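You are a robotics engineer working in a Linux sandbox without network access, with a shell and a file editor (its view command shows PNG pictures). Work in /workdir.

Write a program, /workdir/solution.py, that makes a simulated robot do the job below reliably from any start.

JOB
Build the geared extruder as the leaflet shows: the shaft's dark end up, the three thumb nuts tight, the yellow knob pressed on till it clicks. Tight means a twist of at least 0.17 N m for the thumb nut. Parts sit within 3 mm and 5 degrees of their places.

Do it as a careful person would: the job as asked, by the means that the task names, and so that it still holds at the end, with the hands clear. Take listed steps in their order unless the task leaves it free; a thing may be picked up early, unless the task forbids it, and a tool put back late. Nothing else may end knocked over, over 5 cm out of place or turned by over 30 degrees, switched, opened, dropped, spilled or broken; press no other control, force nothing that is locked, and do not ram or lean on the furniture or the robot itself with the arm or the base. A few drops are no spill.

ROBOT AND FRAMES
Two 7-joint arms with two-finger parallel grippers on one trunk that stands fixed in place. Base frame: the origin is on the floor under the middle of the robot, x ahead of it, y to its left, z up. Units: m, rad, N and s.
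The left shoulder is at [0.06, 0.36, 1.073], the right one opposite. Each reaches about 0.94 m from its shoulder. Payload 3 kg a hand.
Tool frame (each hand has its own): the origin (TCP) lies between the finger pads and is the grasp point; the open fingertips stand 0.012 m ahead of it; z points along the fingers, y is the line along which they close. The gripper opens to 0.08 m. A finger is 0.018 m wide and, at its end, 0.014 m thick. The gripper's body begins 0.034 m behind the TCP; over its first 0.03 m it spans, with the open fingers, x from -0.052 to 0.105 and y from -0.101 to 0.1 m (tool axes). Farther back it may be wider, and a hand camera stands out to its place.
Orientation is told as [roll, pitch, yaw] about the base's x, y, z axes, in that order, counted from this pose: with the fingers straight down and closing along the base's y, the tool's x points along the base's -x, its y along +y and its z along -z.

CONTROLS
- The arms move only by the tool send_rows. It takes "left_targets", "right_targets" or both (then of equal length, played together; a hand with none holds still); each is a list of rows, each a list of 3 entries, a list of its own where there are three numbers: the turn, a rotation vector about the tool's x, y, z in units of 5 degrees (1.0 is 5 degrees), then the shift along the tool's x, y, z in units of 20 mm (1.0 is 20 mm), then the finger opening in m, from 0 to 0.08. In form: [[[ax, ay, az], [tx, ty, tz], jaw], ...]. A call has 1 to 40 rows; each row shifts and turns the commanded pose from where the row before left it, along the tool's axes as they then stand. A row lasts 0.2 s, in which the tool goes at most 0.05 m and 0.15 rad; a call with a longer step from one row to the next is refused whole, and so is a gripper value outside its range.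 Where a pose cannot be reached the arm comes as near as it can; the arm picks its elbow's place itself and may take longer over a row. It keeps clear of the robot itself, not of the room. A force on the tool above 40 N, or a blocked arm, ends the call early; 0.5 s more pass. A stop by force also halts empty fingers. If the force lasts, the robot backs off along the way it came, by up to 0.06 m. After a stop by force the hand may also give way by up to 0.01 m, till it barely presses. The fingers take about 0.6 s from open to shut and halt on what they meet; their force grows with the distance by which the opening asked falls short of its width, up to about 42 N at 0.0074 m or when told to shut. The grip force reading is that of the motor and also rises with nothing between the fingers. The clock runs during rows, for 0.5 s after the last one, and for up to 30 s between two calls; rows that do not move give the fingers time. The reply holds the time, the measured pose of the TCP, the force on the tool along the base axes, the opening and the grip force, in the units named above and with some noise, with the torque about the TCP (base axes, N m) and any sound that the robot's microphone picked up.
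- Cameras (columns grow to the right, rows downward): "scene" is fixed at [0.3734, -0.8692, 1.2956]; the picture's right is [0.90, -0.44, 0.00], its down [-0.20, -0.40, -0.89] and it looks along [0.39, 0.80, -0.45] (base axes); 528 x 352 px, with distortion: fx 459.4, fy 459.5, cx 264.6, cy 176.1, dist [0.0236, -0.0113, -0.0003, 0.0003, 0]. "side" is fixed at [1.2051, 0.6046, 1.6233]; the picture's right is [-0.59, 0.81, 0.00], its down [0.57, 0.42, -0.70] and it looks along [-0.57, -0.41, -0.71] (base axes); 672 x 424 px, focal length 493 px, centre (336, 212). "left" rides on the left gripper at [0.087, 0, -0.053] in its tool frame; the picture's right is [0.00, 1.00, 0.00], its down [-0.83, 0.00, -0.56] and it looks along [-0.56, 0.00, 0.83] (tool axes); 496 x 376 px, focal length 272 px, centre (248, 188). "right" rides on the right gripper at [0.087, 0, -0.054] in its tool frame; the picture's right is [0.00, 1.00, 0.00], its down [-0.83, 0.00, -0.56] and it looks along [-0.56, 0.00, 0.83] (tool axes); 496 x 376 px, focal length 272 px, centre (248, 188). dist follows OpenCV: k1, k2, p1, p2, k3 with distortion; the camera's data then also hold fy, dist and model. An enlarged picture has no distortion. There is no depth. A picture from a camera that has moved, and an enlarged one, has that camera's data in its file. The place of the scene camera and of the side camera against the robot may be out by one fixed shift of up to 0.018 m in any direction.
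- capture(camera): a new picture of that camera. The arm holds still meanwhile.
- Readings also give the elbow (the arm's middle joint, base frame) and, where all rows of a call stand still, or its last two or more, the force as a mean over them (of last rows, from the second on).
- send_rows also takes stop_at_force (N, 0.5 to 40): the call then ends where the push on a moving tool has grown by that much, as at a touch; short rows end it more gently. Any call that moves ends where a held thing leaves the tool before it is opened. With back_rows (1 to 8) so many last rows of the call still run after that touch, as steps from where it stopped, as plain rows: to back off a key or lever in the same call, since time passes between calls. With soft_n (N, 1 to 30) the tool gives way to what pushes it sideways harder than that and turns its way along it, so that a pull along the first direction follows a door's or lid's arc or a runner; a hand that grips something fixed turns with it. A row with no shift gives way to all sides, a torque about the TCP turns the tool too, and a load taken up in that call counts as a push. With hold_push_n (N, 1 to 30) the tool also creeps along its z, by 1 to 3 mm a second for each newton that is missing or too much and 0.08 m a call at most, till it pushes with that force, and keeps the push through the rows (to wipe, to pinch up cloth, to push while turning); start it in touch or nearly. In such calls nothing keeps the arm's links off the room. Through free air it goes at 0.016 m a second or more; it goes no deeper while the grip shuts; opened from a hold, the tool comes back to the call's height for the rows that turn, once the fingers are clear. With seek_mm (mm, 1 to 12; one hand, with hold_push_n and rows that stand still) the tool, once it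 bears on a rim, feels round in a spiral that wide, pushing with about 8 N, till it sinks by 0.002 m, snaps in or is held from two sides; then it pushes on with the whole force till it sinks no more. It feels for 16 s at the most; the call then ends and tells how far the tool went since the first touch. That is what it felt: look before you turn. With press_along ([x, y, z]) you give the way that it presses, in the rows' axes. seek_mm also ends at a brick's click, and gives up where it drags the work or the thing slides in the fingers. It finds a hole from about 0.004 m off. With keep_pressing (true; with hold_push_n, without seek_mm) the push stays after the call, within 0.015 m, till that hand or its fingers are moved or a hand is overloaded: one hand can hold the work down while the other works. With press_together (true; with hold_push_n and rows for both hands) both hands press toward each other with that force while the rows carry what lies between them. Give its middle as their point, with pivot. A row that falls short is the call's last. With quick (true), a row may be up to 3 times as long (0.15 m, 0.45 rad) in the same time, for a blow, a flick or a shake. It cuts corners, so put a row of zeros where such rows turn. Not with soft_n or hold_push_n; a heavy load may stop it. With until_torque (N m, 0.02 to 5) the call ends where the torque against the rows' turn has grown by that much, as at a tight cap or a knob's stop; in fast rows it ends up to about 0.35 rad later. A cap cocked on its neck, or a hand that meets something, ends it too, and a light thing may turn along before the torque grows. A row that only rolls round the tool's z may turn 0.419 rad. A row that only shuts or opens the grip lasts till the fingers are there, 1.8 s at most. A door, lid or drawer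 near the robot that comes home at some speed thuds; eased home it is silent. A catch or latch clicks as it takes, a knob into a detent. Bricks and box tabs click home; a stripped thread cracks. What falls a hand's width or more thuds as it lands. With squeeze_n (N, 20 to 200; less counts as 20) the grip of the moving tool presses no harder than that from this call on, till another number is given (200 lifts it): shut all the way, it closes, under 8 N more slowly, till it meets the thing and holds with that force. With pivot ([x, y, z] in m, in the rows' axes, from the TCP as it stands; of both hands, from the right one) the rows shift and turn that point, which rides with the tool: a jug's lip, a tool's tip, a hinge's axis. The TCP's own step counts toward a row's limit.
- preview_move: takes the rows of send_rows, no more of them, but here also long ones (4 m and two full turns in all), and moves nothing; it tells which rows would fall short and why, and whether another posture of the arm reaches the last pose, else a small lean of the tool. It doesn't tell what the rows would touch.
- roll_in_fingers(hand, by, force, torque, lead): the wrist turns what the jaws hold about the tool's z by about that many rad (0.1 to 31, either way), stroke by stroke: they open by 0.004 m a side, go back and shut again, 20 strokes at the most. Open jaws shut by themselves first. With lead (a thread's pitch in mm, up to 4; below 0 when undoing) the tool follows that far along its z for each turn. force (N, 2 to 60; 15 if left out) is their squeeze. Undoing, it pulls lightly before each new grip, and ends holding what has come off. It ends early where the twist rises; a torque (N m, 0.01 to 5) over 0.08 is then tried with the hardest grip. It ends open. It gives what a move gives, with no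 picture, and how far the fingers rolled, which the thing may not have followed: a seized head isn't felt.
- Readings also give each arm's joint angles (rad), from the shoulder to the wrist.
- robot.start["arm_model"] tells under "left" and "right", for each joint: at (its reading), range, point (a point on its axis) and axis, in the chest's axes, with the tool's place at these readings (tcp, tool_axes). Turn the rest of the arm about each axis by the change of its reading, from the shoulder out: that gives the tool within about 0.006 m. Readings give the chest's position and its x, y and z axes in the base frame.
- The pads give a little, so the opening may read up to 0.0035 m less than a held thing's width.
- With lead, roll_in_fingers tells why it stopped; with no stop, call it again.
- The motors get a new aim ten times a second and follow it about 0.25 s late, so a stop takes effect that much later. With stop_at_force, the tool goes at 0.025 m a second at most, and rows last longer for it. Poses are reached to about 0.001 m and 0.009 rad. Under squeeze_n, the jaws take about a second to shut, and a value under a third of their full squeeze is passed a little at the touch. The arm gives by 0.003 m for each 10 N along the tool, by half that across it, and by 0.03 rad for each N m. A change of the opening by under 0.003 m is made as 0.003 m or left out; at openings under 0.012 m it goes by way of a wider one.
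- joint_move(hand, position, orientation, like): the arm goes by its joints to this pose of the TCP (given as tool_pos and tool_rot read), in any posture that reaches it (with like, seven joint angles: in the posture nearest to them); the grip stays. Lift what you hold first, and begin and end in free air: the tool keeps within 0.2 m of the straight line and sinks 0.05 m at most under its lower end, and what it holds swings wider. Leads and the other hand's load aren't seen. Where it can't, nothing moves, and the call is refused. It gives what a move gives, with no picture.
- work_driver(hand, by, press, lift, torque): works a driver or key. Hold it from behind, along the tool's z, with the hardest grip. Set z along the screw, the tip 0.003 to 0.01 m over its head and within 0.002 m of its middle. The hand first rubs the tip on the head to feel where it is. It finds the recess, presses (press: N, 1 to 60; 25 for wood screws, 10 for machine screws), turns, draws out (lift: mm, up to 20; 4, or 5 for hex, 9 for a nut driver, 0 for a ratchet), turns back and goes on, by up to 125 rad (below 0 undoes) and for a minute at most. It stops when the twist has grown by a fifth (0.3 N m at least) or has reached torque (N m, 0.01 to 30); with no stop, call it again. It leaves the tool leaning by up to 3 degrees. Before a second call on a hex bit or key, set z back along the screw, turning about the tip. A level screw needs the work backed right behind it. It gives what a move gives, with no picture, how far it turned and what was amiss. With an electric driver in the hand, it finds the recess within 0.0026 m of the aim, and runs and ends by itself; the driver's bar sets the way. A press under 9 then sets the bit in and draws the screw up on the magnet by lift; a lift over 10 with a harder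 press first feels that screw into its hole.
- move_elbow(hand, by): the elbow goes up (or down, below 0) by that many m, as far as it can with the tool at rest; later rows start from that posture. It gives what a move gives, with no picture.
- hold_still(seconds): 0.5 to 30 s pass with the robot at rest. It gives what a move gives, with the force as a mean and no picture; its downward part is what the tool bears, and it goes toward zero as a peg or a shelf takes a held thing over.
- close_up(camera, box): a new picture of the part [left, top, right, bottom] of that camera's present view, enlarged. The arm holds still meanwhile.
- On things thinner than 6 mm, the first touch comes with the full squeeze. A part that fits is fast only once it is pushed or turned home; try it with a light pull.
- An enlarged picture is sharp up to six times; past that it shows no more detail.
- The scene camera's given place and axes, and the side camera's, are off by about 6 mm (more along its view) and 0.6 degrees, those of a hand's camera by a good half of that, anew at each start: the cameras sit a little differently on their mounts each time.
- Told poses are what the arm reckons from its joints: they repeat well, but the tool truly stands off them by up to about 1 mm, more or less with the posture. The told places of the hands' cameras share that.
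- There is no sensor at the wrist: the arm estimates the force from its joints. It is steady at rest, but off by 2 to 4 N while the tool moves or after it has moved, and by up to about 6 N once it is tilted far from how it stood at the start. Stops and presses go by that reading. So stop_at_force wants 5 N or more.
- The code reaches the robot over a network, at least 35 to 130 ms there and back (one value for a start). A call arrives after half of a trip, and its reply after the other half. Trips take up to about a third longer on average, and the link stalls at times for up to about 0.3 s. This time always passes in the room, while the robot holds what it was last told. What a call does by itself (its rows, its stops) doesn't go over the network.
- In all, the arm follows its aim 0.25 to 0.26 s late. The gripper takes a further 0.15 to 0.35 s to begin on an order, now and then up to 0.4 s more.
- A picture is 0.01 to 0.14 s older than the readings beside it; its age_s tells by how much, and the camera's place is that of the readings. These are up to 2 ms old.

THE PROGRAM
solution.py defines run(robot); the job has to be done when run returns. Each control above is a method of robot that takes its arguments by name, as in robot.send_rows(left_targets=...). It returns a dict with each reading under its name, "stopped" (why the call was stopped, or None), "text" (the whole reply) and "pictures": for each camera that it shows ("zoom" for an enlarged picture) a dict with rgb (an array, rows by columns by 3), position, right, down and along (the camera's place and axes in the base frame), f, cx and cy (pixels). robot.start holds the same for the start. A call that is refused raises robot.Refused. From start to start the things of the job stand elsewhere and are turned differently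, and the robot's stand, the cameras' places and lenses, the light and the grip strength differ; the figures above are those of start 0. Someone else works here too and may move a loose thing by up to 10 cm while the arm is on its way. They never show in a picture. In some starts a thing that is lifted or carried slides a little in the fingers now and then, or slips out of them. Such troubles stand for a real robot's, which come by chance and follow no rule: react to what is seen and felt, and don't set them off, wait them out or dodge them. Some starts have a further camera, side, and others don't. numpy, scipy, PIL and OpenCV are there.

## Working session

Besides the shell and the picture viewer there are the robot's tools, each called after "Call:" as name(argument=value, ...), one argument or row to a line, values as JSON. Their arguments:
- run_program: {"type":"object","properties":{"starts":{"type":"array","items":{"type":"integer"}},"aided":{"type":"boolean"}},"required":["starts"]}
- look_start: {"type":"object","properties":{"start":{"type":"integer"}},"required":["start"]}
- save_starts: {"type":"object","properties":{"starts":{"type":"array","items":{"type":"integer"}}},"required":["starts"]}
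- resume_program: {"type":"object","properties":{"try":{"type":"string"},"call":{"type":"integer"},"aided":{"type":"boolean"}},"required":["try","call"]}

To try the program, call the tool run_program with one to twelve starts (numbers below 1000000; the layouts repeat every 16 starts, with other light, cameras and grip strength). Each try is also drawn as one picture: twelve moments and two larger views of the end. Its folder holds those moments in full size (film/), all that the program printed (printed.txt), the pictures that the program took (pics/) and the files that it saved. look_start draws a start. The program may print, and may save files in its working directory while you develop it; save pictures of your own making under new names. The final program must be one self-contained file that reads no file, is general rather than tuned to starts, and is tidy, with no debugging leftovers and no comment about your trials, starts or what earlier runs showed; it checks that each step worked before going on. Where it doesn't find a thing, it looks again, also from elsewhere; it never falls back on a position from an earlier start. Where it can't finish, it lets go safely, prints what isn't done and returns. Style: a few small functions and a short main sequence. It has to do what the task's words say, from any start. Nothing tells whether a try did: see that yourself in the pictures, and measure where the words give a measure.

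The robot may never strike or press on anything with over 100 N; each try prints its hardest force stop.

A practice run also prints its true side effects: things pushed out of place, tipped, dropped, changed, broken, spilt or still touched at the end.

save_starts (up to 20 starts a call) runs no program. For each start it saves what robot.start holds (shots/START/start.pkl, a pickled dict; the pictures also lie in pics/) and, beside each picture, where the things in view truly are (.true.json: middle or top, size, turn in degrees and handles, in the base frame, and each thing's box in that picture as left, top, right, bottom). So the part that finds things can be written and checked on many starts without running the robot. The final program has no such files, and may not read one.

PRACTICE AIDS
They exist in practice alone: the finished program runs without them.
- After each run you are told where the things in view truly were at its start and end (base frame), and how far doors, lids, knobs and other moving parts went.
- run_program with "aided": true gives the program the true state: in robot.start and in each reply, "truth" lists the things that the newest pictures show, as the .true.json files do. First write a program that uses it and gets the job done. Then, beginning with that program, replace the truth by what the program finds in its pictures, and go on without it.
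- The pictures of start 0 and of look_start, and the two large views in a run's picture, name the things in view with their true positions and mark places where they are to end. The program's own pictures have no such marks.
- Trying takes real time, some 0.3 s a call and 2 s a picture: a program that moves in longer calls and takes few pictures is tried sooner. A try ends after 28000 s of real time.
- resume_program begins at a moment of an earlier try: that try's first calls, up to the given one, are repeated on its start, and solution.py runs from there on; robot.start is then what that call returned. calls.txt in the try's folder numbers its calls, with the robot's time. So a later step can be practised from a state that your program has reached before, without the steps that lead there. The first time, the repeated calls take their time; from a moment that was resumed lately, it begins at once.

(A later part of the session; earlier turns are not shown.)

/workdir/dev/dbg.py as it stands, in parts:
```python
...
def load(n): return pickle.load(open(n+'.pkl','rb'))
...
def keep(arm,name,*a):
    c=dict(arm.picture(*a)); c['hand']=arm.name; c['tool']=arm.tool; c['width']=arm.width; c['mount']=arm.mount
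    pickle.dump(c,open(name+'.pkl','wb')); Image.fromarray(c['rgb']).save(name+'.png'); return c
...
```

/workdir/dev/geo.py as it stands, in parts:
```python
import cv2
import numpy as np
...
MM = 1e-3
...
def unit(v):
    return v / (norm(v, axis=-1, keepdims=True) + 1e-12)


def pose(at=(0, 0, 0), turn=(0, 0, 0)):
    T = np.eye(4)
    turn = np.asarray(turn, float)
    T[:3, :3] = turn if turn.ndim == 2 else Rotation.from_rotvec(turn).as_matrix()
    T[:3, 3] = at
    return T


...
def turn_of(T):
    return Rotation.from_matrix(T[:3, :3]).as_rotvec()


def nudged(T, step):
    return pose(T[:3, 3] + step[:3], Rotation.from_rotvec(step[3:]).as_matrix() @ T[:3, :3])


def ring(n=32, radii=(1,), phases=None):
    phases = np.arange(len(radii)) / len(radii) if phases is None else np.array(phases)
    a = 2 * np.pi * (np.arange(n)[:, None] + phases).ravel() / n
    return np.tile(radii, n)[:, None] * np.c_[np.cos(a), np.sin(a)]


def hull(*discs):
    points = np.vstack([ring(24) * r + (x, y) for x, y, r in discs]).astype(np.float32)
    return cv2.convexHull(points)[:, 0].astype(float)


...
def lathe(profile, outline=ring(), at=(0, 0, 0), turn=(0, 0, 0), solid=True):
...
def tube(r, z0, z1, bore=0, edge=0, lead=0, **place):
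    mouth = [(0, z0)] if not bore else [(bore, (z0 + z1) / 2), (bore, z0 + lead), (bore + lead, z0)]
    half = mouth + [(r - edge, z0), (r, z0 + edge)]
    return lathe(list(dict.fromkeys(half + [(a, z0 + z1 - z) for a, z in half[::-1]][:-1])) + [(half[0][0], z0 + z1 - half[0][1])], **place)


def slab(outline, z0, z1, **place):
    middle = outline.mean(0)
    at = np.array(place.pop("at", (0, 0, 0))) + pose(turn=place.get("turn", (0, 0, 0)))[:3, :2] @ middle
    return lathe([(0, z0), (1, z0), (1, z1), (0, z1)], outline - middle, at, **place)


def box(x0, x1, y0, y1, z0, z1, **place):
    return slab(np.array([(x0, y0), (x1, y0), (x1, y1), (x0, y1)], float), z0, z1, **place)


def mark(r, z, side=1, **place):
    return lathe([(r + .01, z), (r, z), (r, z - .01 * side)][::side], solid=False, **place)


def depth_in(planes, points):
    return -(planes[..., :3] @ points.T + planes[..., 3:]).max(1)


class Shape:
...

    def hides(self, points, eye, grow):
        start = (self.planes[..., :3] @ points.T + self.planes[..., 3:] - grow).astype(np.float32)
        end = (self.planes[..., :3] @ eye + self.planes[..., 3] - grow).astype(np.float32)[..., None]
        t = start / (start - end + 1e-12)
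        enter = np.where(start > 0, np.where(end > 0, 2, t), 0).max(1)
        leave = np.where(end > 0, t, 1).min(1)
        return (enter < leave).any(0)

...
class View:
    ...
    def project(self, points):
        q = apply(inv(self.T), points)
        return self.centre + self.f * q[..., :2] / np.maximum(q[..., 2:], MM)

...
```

View /workdir/pics/leaflet.png

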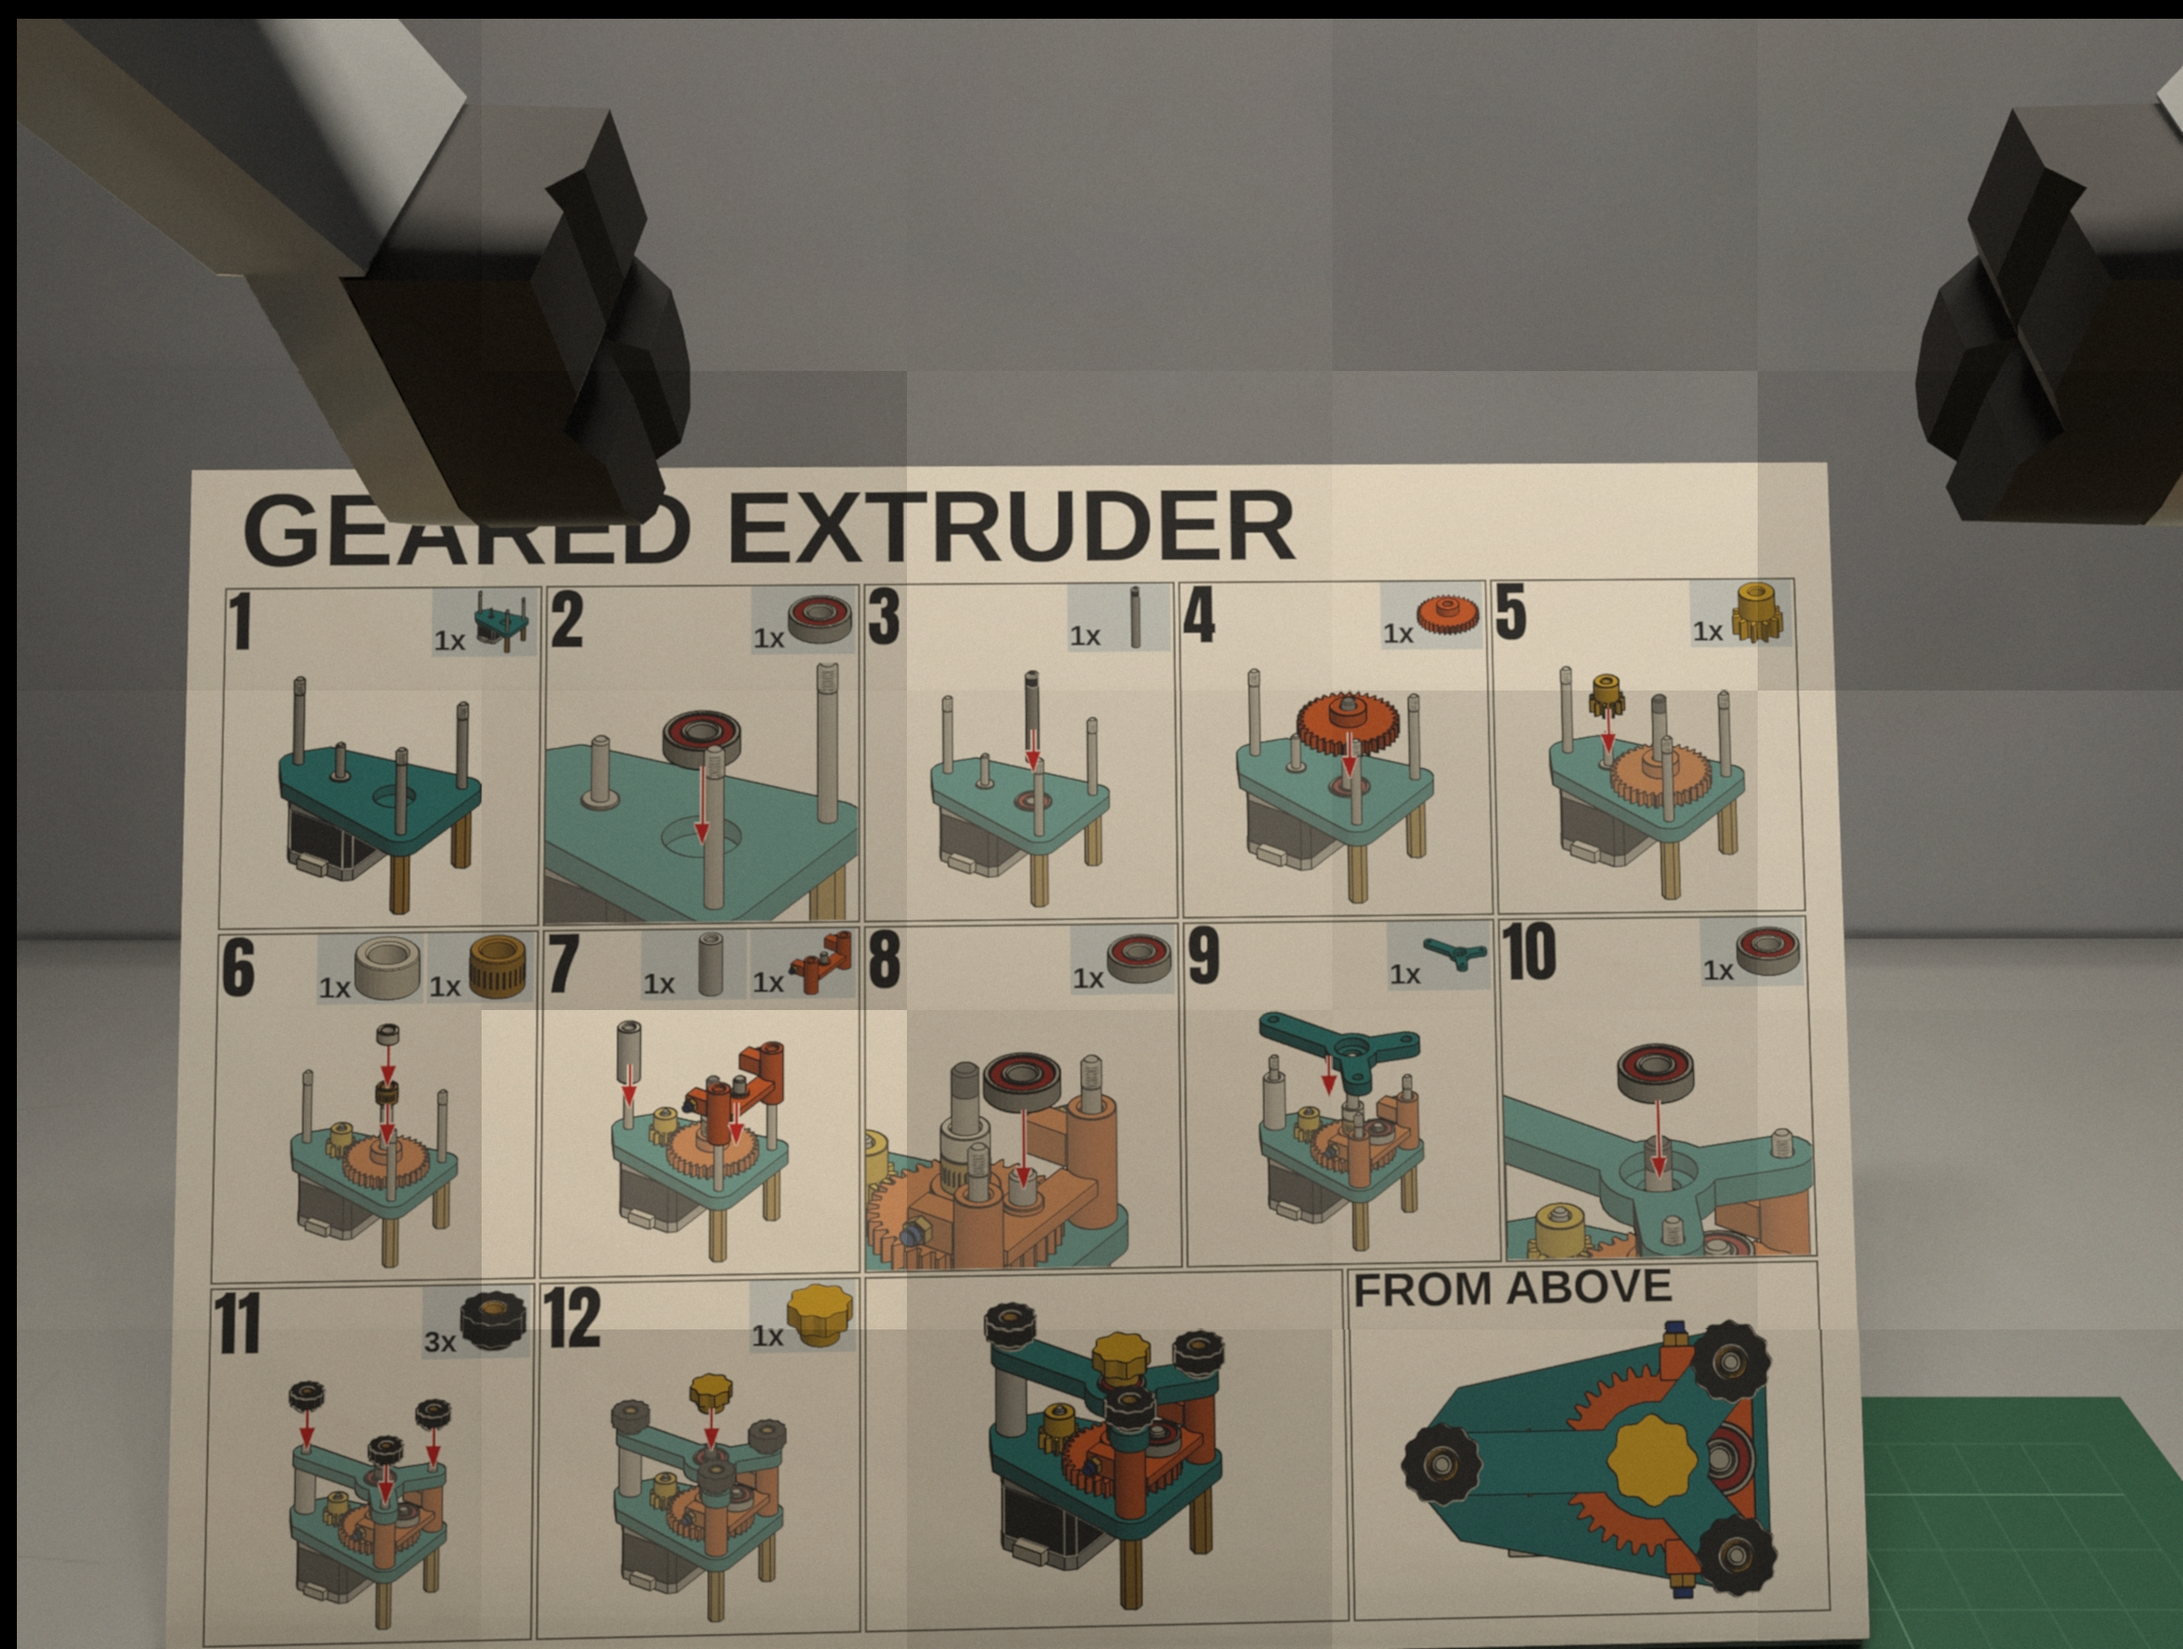

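```bash
cd /workdir; ls shots/0 shots/0/pics; python3 - <<'E'
import json,glob
for s in range(16):
    T={}
    for f in glob.glob(f'shots/{s}/pics/*.true.json'):
        d=json.load(open(f))
        d=d if isinstance(d,list) else d.get('things',d)
        for t in d: T[t['name']]=t
    if s==0: print(json.dumps(list(T.values())[:3]))
    print(s,'; '.join('%s %d %d %d y%d t%d'%(n[:12],*[round(v*1e3) for v in t['centre']],t.get('yaw',0),t.get('tilt',0)) for n,t in sorted(T.items()) if 'centre' in t and (s==0 or not any(k in n for k in ('bearing','leaflet','shaft','sleeve','cover','mat','board','cloth')))))
E
```

```text
shots/0:
pics
start.pkl

shots/0/pics:
000_left.json
000_left.png
000_left.true.json
000_right.json
000_right.png
000_right.true.json
000_scene.json
000_scene.png
000_scene.true.json
000_side.json
000_side.png
000_side.true.json
[{"name": "sealed bearing", "centre": [0.745, 0.245, 0.758], "size": [0.022, 0.022, 0.007], "yaw": -90.0, "tilt": 0, "foot_top_z": [0.755, 0.762]}, {"name": "drive shaft", "centre": [0.745, 0.305, 0.78], "size": [0.008, 0.008, 0.062], "yaw": -90.0, "tilt": 0, "foot_top_z": [0.749, 0.811]}, {"name": "large gear", "centre": [0.815, 0.242, 0.76], "size": [0.055, 0.055, 0.016], "yaw": -76.0, "tilt": 7, "foot_top_z": [0.749, 0.772]}]
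0 bearing cove 835 -224 763 y-90 t0; brass drive  804 343 754 y28 t0; drive shaft 745 305 780 y-90 t0; extruder bas 795 4 800 y-90 t0; feed knob 681 -118 751 y52 t59; idler bridge 811 99 767 y77 t0; large gear 815 242 760 y-76 t7; long spacer 728 -172 767 y-161 t0; nylon sleeve 855 295 759 y-90 t0; pinion 707 194 758 y47 t0; sealed beari 745 245 758 y-90 t0; thumb nut 934 -410 747 y-14 t0
1 brass drive  658 186 746 y81 t0; feed knob 693 -142 757 y-79 t0; idler bridge 668 -242 752 y0 t50; large gear 845 130 760 y-141 t7; long spacer 704 -71 767 y148 t0; pinion 715 -16 758 y-158 t0; thumb nut 656 -392 747 y-95 t0
2 brass drive  655 210 746 y-24 t0; extruder bas 795 -96 800 y-90 t0; feed knob 764 -335 757 y-15 t0; idler bridge 681 -280 756 y-99 t49; large gear 819 72 760 y116 t6; long spacer 700 -246 767 y-114 t0; pinion 702 139 758 y-37 t0; thumb nut 895 -414 756 y14 t0
3 brass drive  693 402 754 y39 t0; extruder bas 795 104 800 y-90 t0; feed knob 709 -121 757 y-71 t0; idler bridge 687 -23 756 y-53 t49; large gear 841 268 757 y-105 t0; long spacer 704 80 767 y-12 t0; pinion 810 207 758 y-94 t0; thumb nut 862 -247 756 y-176 t0
4 brass drive  801 264 746 y-123 t0; extruder bas 795 -96 800 y-90 t0; feed knob 699 -323 757 y57 t0; idler bridge 785 -220 767 y-90 t0; large gear 680 20 755 y19 t14; long spacer 704 -197 767 y-159 t0; pinion 693 -143 758 y-84 t0; thumb nut 745 -428 756 y-174 t0
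5 brass drive  631 354 746 y149 t0; extruder bas 795 4 800 y-90 t0; feed knob 750 -223 757 y-177 t0; idler bridge 694 9 756 y-84 t49; large gear 820 210 763 y-90 t0; long spacer 792 -123 767 y-28 t0; pinion 661 -81 749 y-96 t104; thumb nut 773 -399 747 y153 t0
6 brass drive  756 278 754 y-79 t0; extruder bas 795 4 800 y-90 t0; feed knob 697 -176 757 y-156 t0; idler bridge 669 23 754 y19 t74; large gear 850 241 757 y-172 t0; long spacer 662 -197 746 y97 t90; pinion 698 111 758 y34 t0; thumb nut 743 -362 751 y55 t62
7 brass drive  658 276 746 y-65 t0; feed knob 795 -134 757 y124 t0; idler bridge 699 -248 767 y-6 t0; large gear 820 210 763 y-90 t0; long spacer 718 89 767 y-95 t0; pinion 702 -47 758 y72 t0; thumb nut 662 -396 747 y5 t0
8 brass drive  661 215 745 y50 t180; extruder bas 795 -96 800 y-90 t0; feed knob 699 -335 757 y-25 t0; idler bridge 785 -220 767 y-90 t0; large gear 820 110 763 y-90 t0; long spacer 724 -62 767 y-96 t0; pinion 765 -13 758 y-134 t0; thumb nut 653 -434 747 y-63 t0
9 brass drive  759 332 754 y18 t0; extruder bas 795 4 800 y-90 t0; feed knob 733 -250 757 y-135 t0; idler bridge 745 -134 767 y-104 t0; large gear 820 210 763 y-90 t0; long spacer 745 -190 767 y-90 t0; pinion 717 64 758 y44 t0; thumb nut 935 -301 747 y-86 t0
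10 brass drive  706 258 754 y-112 t0; feed knob 770 -302 757 y-93 t0; idler bridge 692 -164 767 y-8 t0; large gear 695 -46 757 y84 t0; long spacer 774 -243 767 y71 t0; pinion 800 142 758 y72 t0; thumb nut 725 -356 756 y118 t0
11 brass drive  792 205 754 y-109 t0; extruder bas 795 -46 800 y-90 t0; feed knob 741 -289 757 y64 t0; idler bridge 676 -17 756 y86 t49; large gear 846 88 757 y-67 t0; long spacer 696 -307 767 y68 t0; pinion 660 -92 749 y-52 t105; thumb nut 746 -367 756 y81 t0
12 brass drive  800 331 754 y-120 t0; extruder bas 795 4 800 y-90 t0; feed knob 712 -149 757 y75 t0; idler bridge 740 -244 767 y93 t0; large gear 696 4 757 y-76 t0; long spacer 825 -127 767 y-108 t0; pinion 663 157 749 y86 t103; thumb nut 910 -280 756 y51 t0
13 brass drive  656 308 746 y-36 t0; extruder bas 795 54 800 y-90 t0; feed knob 704 -210 757 y12 t0; idler bridge 698 -33 767 y-170 t0; large gear 825 220 757 y-166 t0; long spacer 701 -149 767 y-69 t0; pinion 658 40 749 y-114 t106; thumb nut 929 -255 749 y-30 t17
14 brass drive  855 396 746 y-30 t0; feed knob 673 -69 751 y165 t54; idler bridge 785 -120 767 y-90 t0; large gear 807 172 757 y-172 t0; long spacer 762 -165 767 y-30 t0; pinion 692 10 758 y-38 t0; thumb nut 927 -378 747 y-26 t0
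15 brass drive  759 313 746 y65 t0; extruder bas 795 -96 800 y-90 t0; feed knob 754 -282 758 y55 t7; idler bridge 698 -338 767 y10 t0; large gear 691 -114 757 y-29 t0; long spacer 670 -215 746 y94 t90; pinion 694 8 758 y-115 t0; thumb nut 656 -441 747 y-114 t0
```

View /workdir/start0/pics/000_side.png

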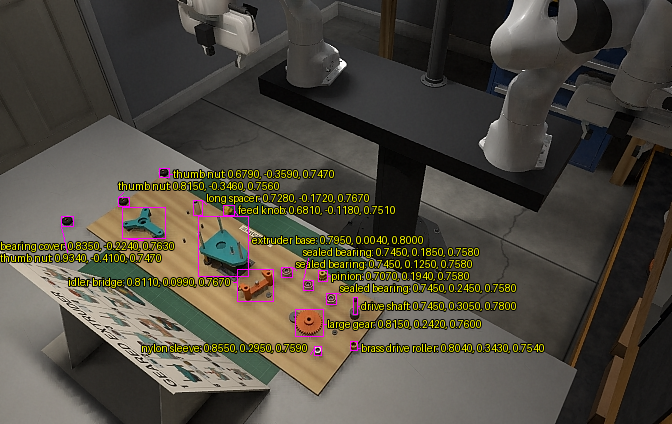

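View /workdir/start0/pics/000_scene.png

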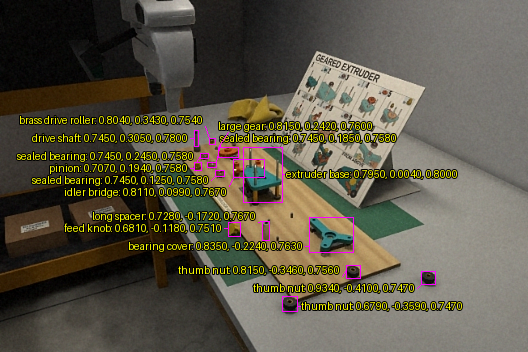

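```bash
cd /workdir; ls runs/004_start0 runs/006_start8 | tr '\n' ' ' | sed 's/[a-z_0-9]*\.png //g'; echo; cat runs/006_start8/calls.txt | head -8; python3 - <<'E'
import json,glob
for f in glob.glob('shots/0/pics/*.true.json'):
    d=json.load(open(f))
    print(f, type(d), (d.keys() if isinstance(d,dict) else ''))
    d=d if isinstance(d,list) else d.get('things',d)
    print([t['name'] for t in d])
E
cat dev/lib.py | head -60
```

```text
runs/004_start0: a0.pkl a1.pkl a2.pkl a3.pkl a4.pkl a5.pkl a6.pkl a7.pkl a8.pkl a9.pkl b0.pkl b1.pkl b2.pkl b3.pkl b4.pkl b5.pkl b6.pkl b7.pkl b8.pkl calls.txt film pics printed.txt solution.py  runs/006_start8: bearing0.pkl bearing1.pkl c0.pkl c1.pkl c10.pkl c11.pkl c2.pkl c3.pkl c4.pkl c5.pkl c6.pkl c7.pkl c8.pkl c9.pkl calls.txt cover0.pkl cover1.pkl cover2.pkl d0.pkl d1.pkl d2.pkl d3.pkl d4.pkl film gear0.pkl gear1.pkl idler0.pkl idler1.pkl idler2.pkl idler3.pkl knob0.pkl knob1.pkl knob2.pkl nut0.pkl nut1.pkl nut2.pkl pics pinion0.pkl pinion1.pkl printed.txt roller0.pkl roller1.pkl shaft0.pkl shaft1.pkl sleeve0.pkl sleeve1.pkl solution.py spacer0.pkl spacer1.pkl 
1 2.6 s send_rows
2 3.3 s send_rows
3 5.8 s send_rows
4 6.7 s send_rows
5 7.8 s send_rows
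6 7.9 s close_up
7 8.8 s send_rows
8 10.2 s send_rows
shots/0/pics/000_side.true.json <class 'dict'> dict_keys(['time_s', 'things'])
['sealed bearing', 'sealed bearing', 'sealed bearing', 'drive shaft', 'large gear', 'pinion', 'brass drive roller', 'nylon sleeve', 'idler bridge', 'long spacer', 'bearing cover', 'thumb nut', 'thumb nut', 'thumb nut', 'feed knob', 'extruder base']
shots/0/pics/000_scene.true.json <class 'dict'> dict_keys(['time_s', 'things'])
['sealed bearing', 'sealed bearing', 'sealed bearing', 'drive shaft', 'large gear', 'pinion', 'brass drive roller', 'nylon sleeve', 'idler bridge', 'long spacer', 'bearing cover', 'thumb nut', 'thumb nut', 'thumb nut', 'feed knob', 'extruder base']
shots/0/pics/000_right.true.json <class 'dict'> dict_keys(['time_s', 'things'])
['sealed bearing', 'sealed bearing', 'sealed bearing', 'drive shaft', 'large gear', 'pinion', 'brass drive roller', 'nylon sleeve', 'idler bridge', 'long spacer', 'bearing cover', 'thumb nut', 'thumb nut', 'thumb nut', 'feed knob', 'extruder base']
shots/0/pics/000_left.true.json <class 'dict'> dict_keys(['time_s', 'things'])
['sealed bearing', 'sealed bearing', 'sealed bearing', 'drive shaft', 'large gear', 'pinion', 'brass drive roller', 'nylon sleeve', 'idler bridge', 'long spacer', 'bearing cover', 'thumb nut', 'thumb nut', 'thumb nut', 'feed knob', 'extruder base']
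import numpy as np, pickle, time, cv2
from scipy.spatial.transform import Rotation as Rot
from PIL import Image
DOWN=np.diag([-1.,1.,-1.])
def rpy(r,p,y): return Rot.from_euler('xyz',[r,p,y]).as_matrix()@DOWN
def to_rpy(R): return Rot.from_matrix(R@DOWN).as_euler('xyz')
def rv(v): return Rot.from_rotvec(v).as_matrix()
def logR(R): return Rot.from_matrix(R).as_rotvec()
class Bot:
    def __init__(s,robot):
        s.r=robot; s.last=robot.start; s.jaw={'left':min(.08,s.last['left_width']),'right':min(.08,s.last['right_width'])}; s.shots=[]
    def call(s,name,**kw):
        r=getattr(s.r,name)(**kw)
        if 'right_tool_pos' in r: s.last=r
        return r
    def pose(s,h): return np.array(s.last[h+'_tool_pos']),rpy(*s.last[h+'_tool_rot'])
    def rows(s,h,way,jaw=None,step=0.03,turn=0.12):
        p,R=s.pose(h); rows=[]
        if jaw is not None: s.jaw[h]=jaw
        for q,Q in way:
            q=np.asarray(q,float); w=logR(R.T@Q); n=int(max(1,np.ceil(np.linalg.norm(q-p)/step),np.ceil(np.linalg.norm(w)/turn)))
            d=(q-p)/n
            for i in range(n):
                rows.append([(w/n/np.radians(5)).tolist(),(R.T@d/.02).tolist(),s.jaw[h]]); R=R@rv(w/n)
            p=q
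        return rows
    def move(s,h,p,R=None,jaw=None,step=0.03,**kw):
        if R is None: R=s.pose(h)[1]
        rows=s.rows(h,[(p,R)],jaw,step)
        for i in range(0,len(rows),40): r=s.call('send_rows',**{h+'_targets':rows[i:i+40]},**kw)
        return r
    def grip(s,h,jaw,**kw):
        s.jaw[h]=jaw
        return s.call('send_rows',**{h+'_targets':[[[0,0,0],[0,0,0],jaw]]},**kw)
    def still(s,h,n=3,**kw):
        return s.call('send_rows',**{h+'_targets':[[[0,0,0],[0,0,0],s.jaw[h]]]*n},**kw)
    def cap(s,h,name=None):
        r=s.call('capture',camera=h); c=r['pictures'][h]; s.cam=c; s.keep(h,c,name,r); return c
    def keep(s,h,c,name,r):
        if name:
            Image.fromarray(c['rgb']).save(name+'.png')
            d=dict(c); d['hand']=h; d['truth']=r.get('truth')
            if h in s.jaw: d['p'],d['R']=s.pose(h); d['width']=s.last[h+'_width']
            pickle.dump(d,open(name+'.pkl','wb'))
    def nominal(s,h):
        if h not in s.jaw: return s.r.start['pictures'][h]
        p,R=s.pose(h)
        return dict(position=p+R@[.087,0,-.0535],right=R@[0,1,0],down=R@[-.8265,0,-.563],along=R@[-.563,0,.8265],f=272.4,cx=248,cy=188)
    def zoom(s,h,P,half,name=None):
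        c=s.nominal(h); d=np.asarray(P)-c['position']; z=d@c['along']
        u=c['cx']+c['f']*(d@c['right'])/z; v=c['cy']+c['f']*(d@c['down'])/z
        W,H=2*c['cx'],2*c['cy']
        if h=='scene': H,W=c['rgb'].shape[:2]
        b=min(H/2,max(H/12,c['f']*half/z)); a=b*W/H
        u=np.clip(u,a,W-a); v=np.clip(v,b,H-b)
        r=s.call('close_up',camera=h,box=[int(round(x)) for x in (u-a,v-b,u+a,v+b)]); c=r['pictures']['zoom']; s.keep(h,c,name,r); return c
def thing(truth,name,k=0):
    L=truth['things'] if isinstance(truth,dict) else truth
    return [t for t in L if t['name']==name][k]
def sheet(names,out,cols=3,rot=True,scale=1):
```

```bash
cd /workdir/dev; cat > kit.py <<'E'
from geo import *

POSTS = [(24, 28), (24, -28), (-62, 0)]
POST_TOP, SHAFT_TOP, BOARD_TOP, TABLE_TOP = 52.7, 57, -49, -58


class Kind:
    def __init__(self, name, *pieces, grips=(), count=1, teeth=0, spins=48, reversible=False):
        self.name, self.shape, self.grips, self.count = name, Shape(*pieces), grips, count
        self.teeth, self.spins, self.reversible = teeth, spins, reversible
        self.height = self.shape.points[:, 2].max()
        self.cloud = self.shape.cloud()


def lobed(n, r, depth):
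    return ring(n, r - depth * np.array([0, .5, 1, .5]))


def toothed(n, tip, root):
    return ring(n, (root, tip, tip, root), (-.32, -.1, .1, .32))


def stud(r, z0, z1, edge, at):
    return lathe([(0, z0), (r, z0), (r, z1 - edge), (r - edge, z1), (0, z1)], ring(16), at=(*at, 0))


def cover_arm(x, y):
    return slab(hull((3, 0, 9), (np.hypot(x, y), 0, 9)), 0, 9, turn=np.arctan2(y, x) * Z), mark(3.3, 9, at=(x, y, 0))


def idler_end(side):
    outlet = dict(at=(-16, 0, 22.6), turn=-side * np.pi / 2 * X)
    return (tube(6.95, 0, 36.6, 3.3, lead=.8, at=(0, 28 * side, 0)), box(-20.9, -3, 28 * side - 4.9, 28 * side + 4.9, 17, 27.6),
            slab(ring(6, phases=[.5]) * 4.2, 32.9, 37.1, **outlet), tube(2.75, 37.1, 39.9, **outlet))


BASE = Kind("base", slab(hull(*[(x, y, 10) for x, y in POSTS], (-57, 22, 0), (-57, -22, 0)), -9, 0), mark(11.2, 0),
            *[stud(2.8, 0, POST_TOP, 1, at) for at in POSTS], tube(5.1, 0, 1, at=(-35, 0, 0)), stud(2.5, 1, 21, .8, (-35, 0)), spins=1)
BEARING = Kind("bearing", tube(11, 0, 7, 4.1, lead=.6), mark(6, 7), mark(9.3, 7), mark(6, 0, -1), mark(9.3, 0, -1),
               grips=[(0, 0, 0, 7, 22, 0)], count=3, reversible=True)
SHAFT = Kind("shaft", tube(3.9, 0, 62, edge=.9), mark(3.92, 54), grips=[(0, 0, 30, 62, 7.8, 0)])
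GEAR = Kind("large gear", slab(toothed(35, 27.4, 24.5), 0, 8.2), tube(9.8, 8.2, 16, 4.1, lead=.8),
            grips=[(0, 0, 8.2, 16, 19.6, 0), (0, 0, 0, 8.2, 54.6, 0)], teeth=35)
PINION = Kind("pinion", slab(toothed(11, 9.7, 6.9), 0, 8.2), tube(7, 8.2, 18, 2.7, lead=.7), grips=[(0, 0, 8.2, 18, 14, 0)], teeth=11)
ROLLER = Kind("brass roller", tube(7, 0, 11, 4.15, lead=.9), grips=[(0, 0, 0, 11, 14, 0)], reversible=True)
SLEEVE = Kind("nylon sleeve", tube(7, 0, 8, 4.1, lead=.9), grips=[(0, 0, 0, 8, 14, 0)], reversible=True)
SPACER = Kind("long spacer", tube(7, 0, 36.6, 3.3, lead=.8), grips=[(0, 0, 0, 36.6, 14, 0)], reversible=True)
IDLER = Kind("idler bridge", box(-6.9, 6, -23, 23, 12, 16.6), tube(6, 16.6, 18.4, at=(-4.3, 0, 0)), stud(3.9, 18.4, 27.9, 1, (-4.3, 0)),
             *idler_end(1), *idler_end(-1), spins=1,
             grips=[(0, 0, 0, 36.6, 69.9, a) for a in (0, 180)] + [(0, y, 0, 36.6, 13.9, a) for y in (28, -28) for a in range(0, 360, 30)])
COVER = Kind("cover", tube(17, 0, 9), mark(11.2, 9), *[piece for at in POSTS for piece in cover_arm(*at)], spins=1,
             grips=[(*unit(np.array(at)) * 31, 0, 9, 18, np.degrees(np.arctan2(at[1], at[0])) + a) for at in POSTS for a in (0, 180)])
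NUT = Kind("thumb nut", slab(lobed(12, 12, 1), 4.9, 13.9), tube(6.9, 0, 4.9), mark(4.6, 13.9), grips=[(0, 0, 4.9, 13.9, 23.6, 0)], count=3, teeth=12)
KNOB = Kind("knob", slab(lobed(8, 13, 1.45), 8, 17), tube(7.7, 0, 8), grips=[(0, 0, 8, 17, 25, 0)], teeth=8)
KINDS = [BEARING, SHAFT, GEAR, PINION, ROLLER, SLEEVE, SPACER, IDLER, COVER, NUT, KNOB]
E
python3 - <<'E'
import re
s=open('/workdir/dev/geo.py').read()
s=s.replace('''    def hides(self''','''    def cloud(self, pitch=5 * MM):
        low, high = self.points.min(0), self.points.max(0)
        grid = np.mgrid[low[0]:high[0]:pitch, low[1]:high[1]:pitch, high[2] - 1e-5:low[2]:-MM].reshape(3, -1).T
        inside, above = ((depth_in(self.planes, grid + dz * Z) > 0).any(0) for dz in (0, MM))
        points = np.vstack([self.points, grid[inside & ~above]])
        points = points[np.argsort(-points[:, 2] - norm(points[:, :2], axis=1) / 2)]
        return points[np.unique(np.floor(points / (pitch / 2)), axis=0, return_index=True)[1]]

    def hides(self''')
open('/workdir/dev/geo.py','w').write(s)
E
python3 -c "
import time; t=time.time()
from kit import *
print(time.time()-t)
for k in [BASE]+KINDS: print(k.name,len(k.shape.points),len(k.cloud),k.height)
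import pickle
st=pickle.load(open('/workdir/shots/0/start.pkl','rb'))
print(st['arm_model']['left']['range'],st['arm_model']['right']['range'])
"
```

```text
0.7501461505889893
base 4313 1234 0.052700000000000004
bearing 1184 193 0.007
shaft 2304 308 0.062
large gear 2926 693 0.016
pinion 1562 286 0.018000000000000002
brass roller 1056 141 0.011
nylon sleeve 896 113 0.008
long spacer 2720 480 0.0366
idler bridge 6520 1132 0.0366
cover 1614 548 0.009000000000000001
thumb nut 1008 242 0.013900000000000001
knob 864 247 0.017
[[-2.86234, 2.86234], [-1.72788, 1.72788], [-2.86234, 2.86234], [0.10472, 3.03687], [-2.86234, 2.86234], [-0.57596, 3.12414], [-3.64774, 2.07694]] [[-2.86234, 2.86234], [-1.72788, 1.72788], [-2.86234, 2.86234], [0.10472, 3.03687], [-2.86234, 2.86234], [-0.57596, 3.12414], [-3.64774, 2.07694]]
```

```bash
cd /workdir/dev; cat > arm.py <<'E'
from geo import *

UPPER_ARM, FOREARM, FOREARM_BEND, WRIST_OFFSET, WRIST_HEIGHT = .3266, .3928, .2116, .088, .207
FINGERS_DOWN = np.diag([-1., 1., -1., 1.])
STILL = [[0, 0, 0], [0, 0, 0]]


def dot(a, b):
    return np.sum(a * b, -1, keepdims=True)


def camera_pose(picture):
    axes = np.c_[picture["right"], picture["down"], picture["along"]]
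    return pose(picture["position"], Rotation.from_matrix(axes).as_matrix())


def hand_boxes(jaw):
    w = jaw / 2 / MM
    return np.array([(-9, 9, w, w + 15, -7, 12.4), (-10, 10, w, w + 21, -16, -7), (-11, 11, w, w + 27, -34, -16),
                     (-20, 20, -102, 102, -50, -33.4), (-32, 32, -102, 102, -110, -50), (-52, 0, -17, 17, -85, -45),
                     (0, 112, -22, 22, -110, -50), (-55, 55, -55, 55, -260, -105)]).reshape(-1, 3, 2) * MM


def hand_corners(jaw):
    corners = np.array([c for spans in hand_boxes(jaw) for c in product(*spans)])
    return np.vstack([corners, corners * (1, -1, 1)])


def hand_clearance(tools, jaw, points, enough=.01):
    lowest = (tools[:, 2, :3] @ hand_corners(jaw).T + tools[:, 2, 3:]).min()
    points = points[points[:, 2] > lowest - enough].astype(np.float32)
    back = inv(tools).astype(np.float32)
    x, y, z = (back[:, k, :3] @ points.T + back[:, k, 3:] for k in range(3))
    y, gap = abs(y), np.full(len(tools), enough)
    for (x0, x1), (y0, y1), (z0, z1) in hand_boxes(jaw).tolist():
        outside = np.maximum(np.maximum(abs(x - (x0 + x1) / 2) - (x1 - x0) / 2, abs(y - (y0 + y1) / 2) - (y1 - y0) / 2),
                             abs(z - (z0 + z1) / 2) - (z1 - z0) / 2)
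        gap = np.minimum(gap, outside.min(1, initial=enough))
    return gap


class Arm:
    def __init__(self, robot, name):
        self.robot, self.name, self.reading = robot, name, robot.start
        self.side = 1 if name == "left" else -1
        self.shoulder = np.add(robot.start["chest position"], robot.start["arm_model"][name]["point"][0])
        self.jaw = float(min(.08, self.width))
        self.lens = robot.start["pictures"][name]
        self.mount = inv(self.tool) @ camera_pose(self.lens)
        self.trim = np.eye(4)

    @property
    def tool(self):
        turn = Rotation.from_euler("xyz", self.reading[self.name + "_tool_rot"]).as_matrix()
        return pose(self.reading[self.name + "_tool_pos"], turn) @ FINGERS_DOWN

    @property
    def width(self):
        return self.reading[self.name + "_width"]

    def call(self, control, **args):
        reply = getattr(self.robot, control)(**args)
        if self.name + "_tool_pos" in reply:
            self.reading = reply
        return reply

    def wrist(self, at, axis):
        centre = at - WRIST_HEIGHT * axis
        forearm = centre - self.shoulder
        for _ in range(4):
            back = unit(dot(forearm, axis) * axis - forearm)
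            span = centre + WRIST_OFFSET * back - self.shoulder
            d = norm(span, axis=-1, keepdims=True)
            dip = np.arccos(np.clip((d * d + FOREARM ** 2 - UPPER_ARM ** 2) / (2 * d * FOREARM), -1, 1)) + FOREARM_BEND
            forearm = np.cos(dip) * span / d + np.sin(dip) * unit(dot(span / d, Z) * span / d - Z)
        return back, d[..., 0], np.arctan2(-dot(forearm, back), dot(forearm, axis))[..., 0]

    def posture(self, T):
        back, stretch, bend = self.wrist(T[..., :3, 3], T[..., :3, 2])
        spin = self.side * np.arctan2(dot(back, T[..., :3, 1]), dot(back, T[..., :3, 0]))[..., 0]
        return stretch, bend, (spin + 3.93) % (2 * np.pi) - 3.93

    def strain(self, T):
        stretch, bend, spin = self.posture(T)
        over = np.array([(stretch - .68) / .027, (.55 - bend) / .27, (abs(spin + .785) - 2.1) / .4]).clip(0)
        return np.where(over.max(0) < 1, (over ** 2).sum(0), np.inf)

    def posed(self, at, axis, spin):
        axis = unit(axis)
        back = self.wrist(np.asarray(at, float), axis)[0]
        return pose(at, np.c_[back, np.cross(axis, back), axis]) @ pose(turn=-self.side * spin * Z)

    def path(self, A, B, step):
        spins = self.posture(np.array([A, B]))[2]
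        turn = turn_of(B @ inv(A))
        count = max(norm(B[:3, 3] - A[:3, 3]) / step, np.hypot(spins[1] - spins[0], norm(B[:3, 2] - A[:3, 2])) / min(.4, 5 * step))
        shares = np.linspace(0, 1, int(count) + 2)[1:]
        if norm(turn) < .5:
            return [nudged(A, s * np.r_[B[:3, 3] - A[:3, 3], turn]) for s in shares]
        return [self.posed(A[:3, 3] + s * (B - A)[:3, 3], A[:3, 2] + s * (B - A)[:3, 2], spins[0] + s * (spins[1] - spins[0])) for s in shares]

    def rows(self, poses, stretch=1):
        rows, A = [], self.tool
        for B in poses:
            step = np.r_[B[:3, 3] - A[:3, 3], turn_of(B @ inv(A))]
            count = int(max(norm(step[:3]) / .048, norm(step[3:]) / .145) / stretch) + 1
            for _ in range(count):
                shift, turn = step.reshape(2, 3) @ A[:3, :3] / count
                rows.append([(turn / np.radians(5)).tolist(), (shift / .02).tolist(), self.jaw])
                A = nudged(A, step / count)
        return rows

    def send(self, rows, **options):
        for k in range(0, len(rows), 40):
            reply = self.call("send_rows", **{self.name + "_targets": rows[k:k + 40]}, **options)
            if reply["stopped"]:
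                break
        return reply["stopped"]

    def move(self, *goals, step=.04, **options):
        ends = [self.tool, *goals]
        poses = [T for A, B in zip(ends, goals) for T in self.path(A, B, step)]
        return self.send(self.rows(poses, 3 if options.get("quick") else 1), **options)

    def wait(self, rows=2, **options):
        return self.send([STILL + [self.jaw]] * rows, **options)

    def grip(self, jaw, **options):
        self.jaw = float(np.clip(jaw, 0, .08))
        return self.wait(1, **options)

    def picture(self, points):
        height, width = self.lens["rgb"].shape[:2]
        size = np.array([width, height])
        uv = View(self.lens, self.tool @ self.mount @ self.trim).project(points)
        half = size / 2 * np.clip((np.ptp(uv, axis=0) / size).max(), 1 / 6, 1)
        middle = np.clip((uv.min(0) + uv.max(0)) / 2, half, size - half)
        box = [int(round(v)) for v in (*(middle - half), *(middle + half))]
        return self.call("close_up", camera=self.name, box=box)["pictures"]["zoom"]
E
sed -i 's/^import cv2$/from itertools import product\n\nimport cv2/' geo.py
cat > /workdir/solution.py <<'E'
import sys,time; sys.path.insert(0,'/workdir/dev')
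from dbg import *
from arm import *
np.set_printoptions(precision=3,suppress=True,linewidth=150)
def run(robot):
    t0=time.time(); print('wall',time.strftime('%X'))
    pickle.dump(robot.start['truth'],open('truth.pkl','wb'))
    n=0
    for name,ys in (('right',(0,-.21,-.42)),('left',(.21,.42))):
        a=Arm(robot,name)
        for y in ys:
            P=np.array([.78,y,.75]); C=[]
            for az in np.radians(np.arange(0,360,15)):
                for p in np.radians(np.arange(-15,50,5)):
                    T=pose(turn=az*Z)@pose(turn=p*Y)@FINGERS_DOWN; cam=T@a.mount; T[:3,3]=P-.33*cam[:3,2]-cam[:3,3]; C.append(T)
            C=np.array(C); cam=C@a.mount
            cost=a.strain(C)+np.arccos(-cam[:,2,2])*3+5*abs(cam[:,0,0])
            T=C[np.argmin(cost)]; print(name,y,cost.min(),np.array(a.posture(T)),T[:3,3],T[:3,2])
            t=time.time(); s=a.move(T,step=.08,quick=True); print(s,time.time()-t,a.reading['time_s'],(a.tool-T)[:3,3]*1e3,np.degrees(turn_of(a.tool@inv(T))),a.reading[name+'_joint angles'])
            for dx in (-.095,.095):
                t=time.time(); keep(a,f's{n}',P+[[dx-.108,-.1,0],[dx+.108,.1,0]]); n+=1; print(' pic',time.time()-t)
    print('total',time.time()-t0,time.strftime('%X'))
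E
```

```text
(no output)
```

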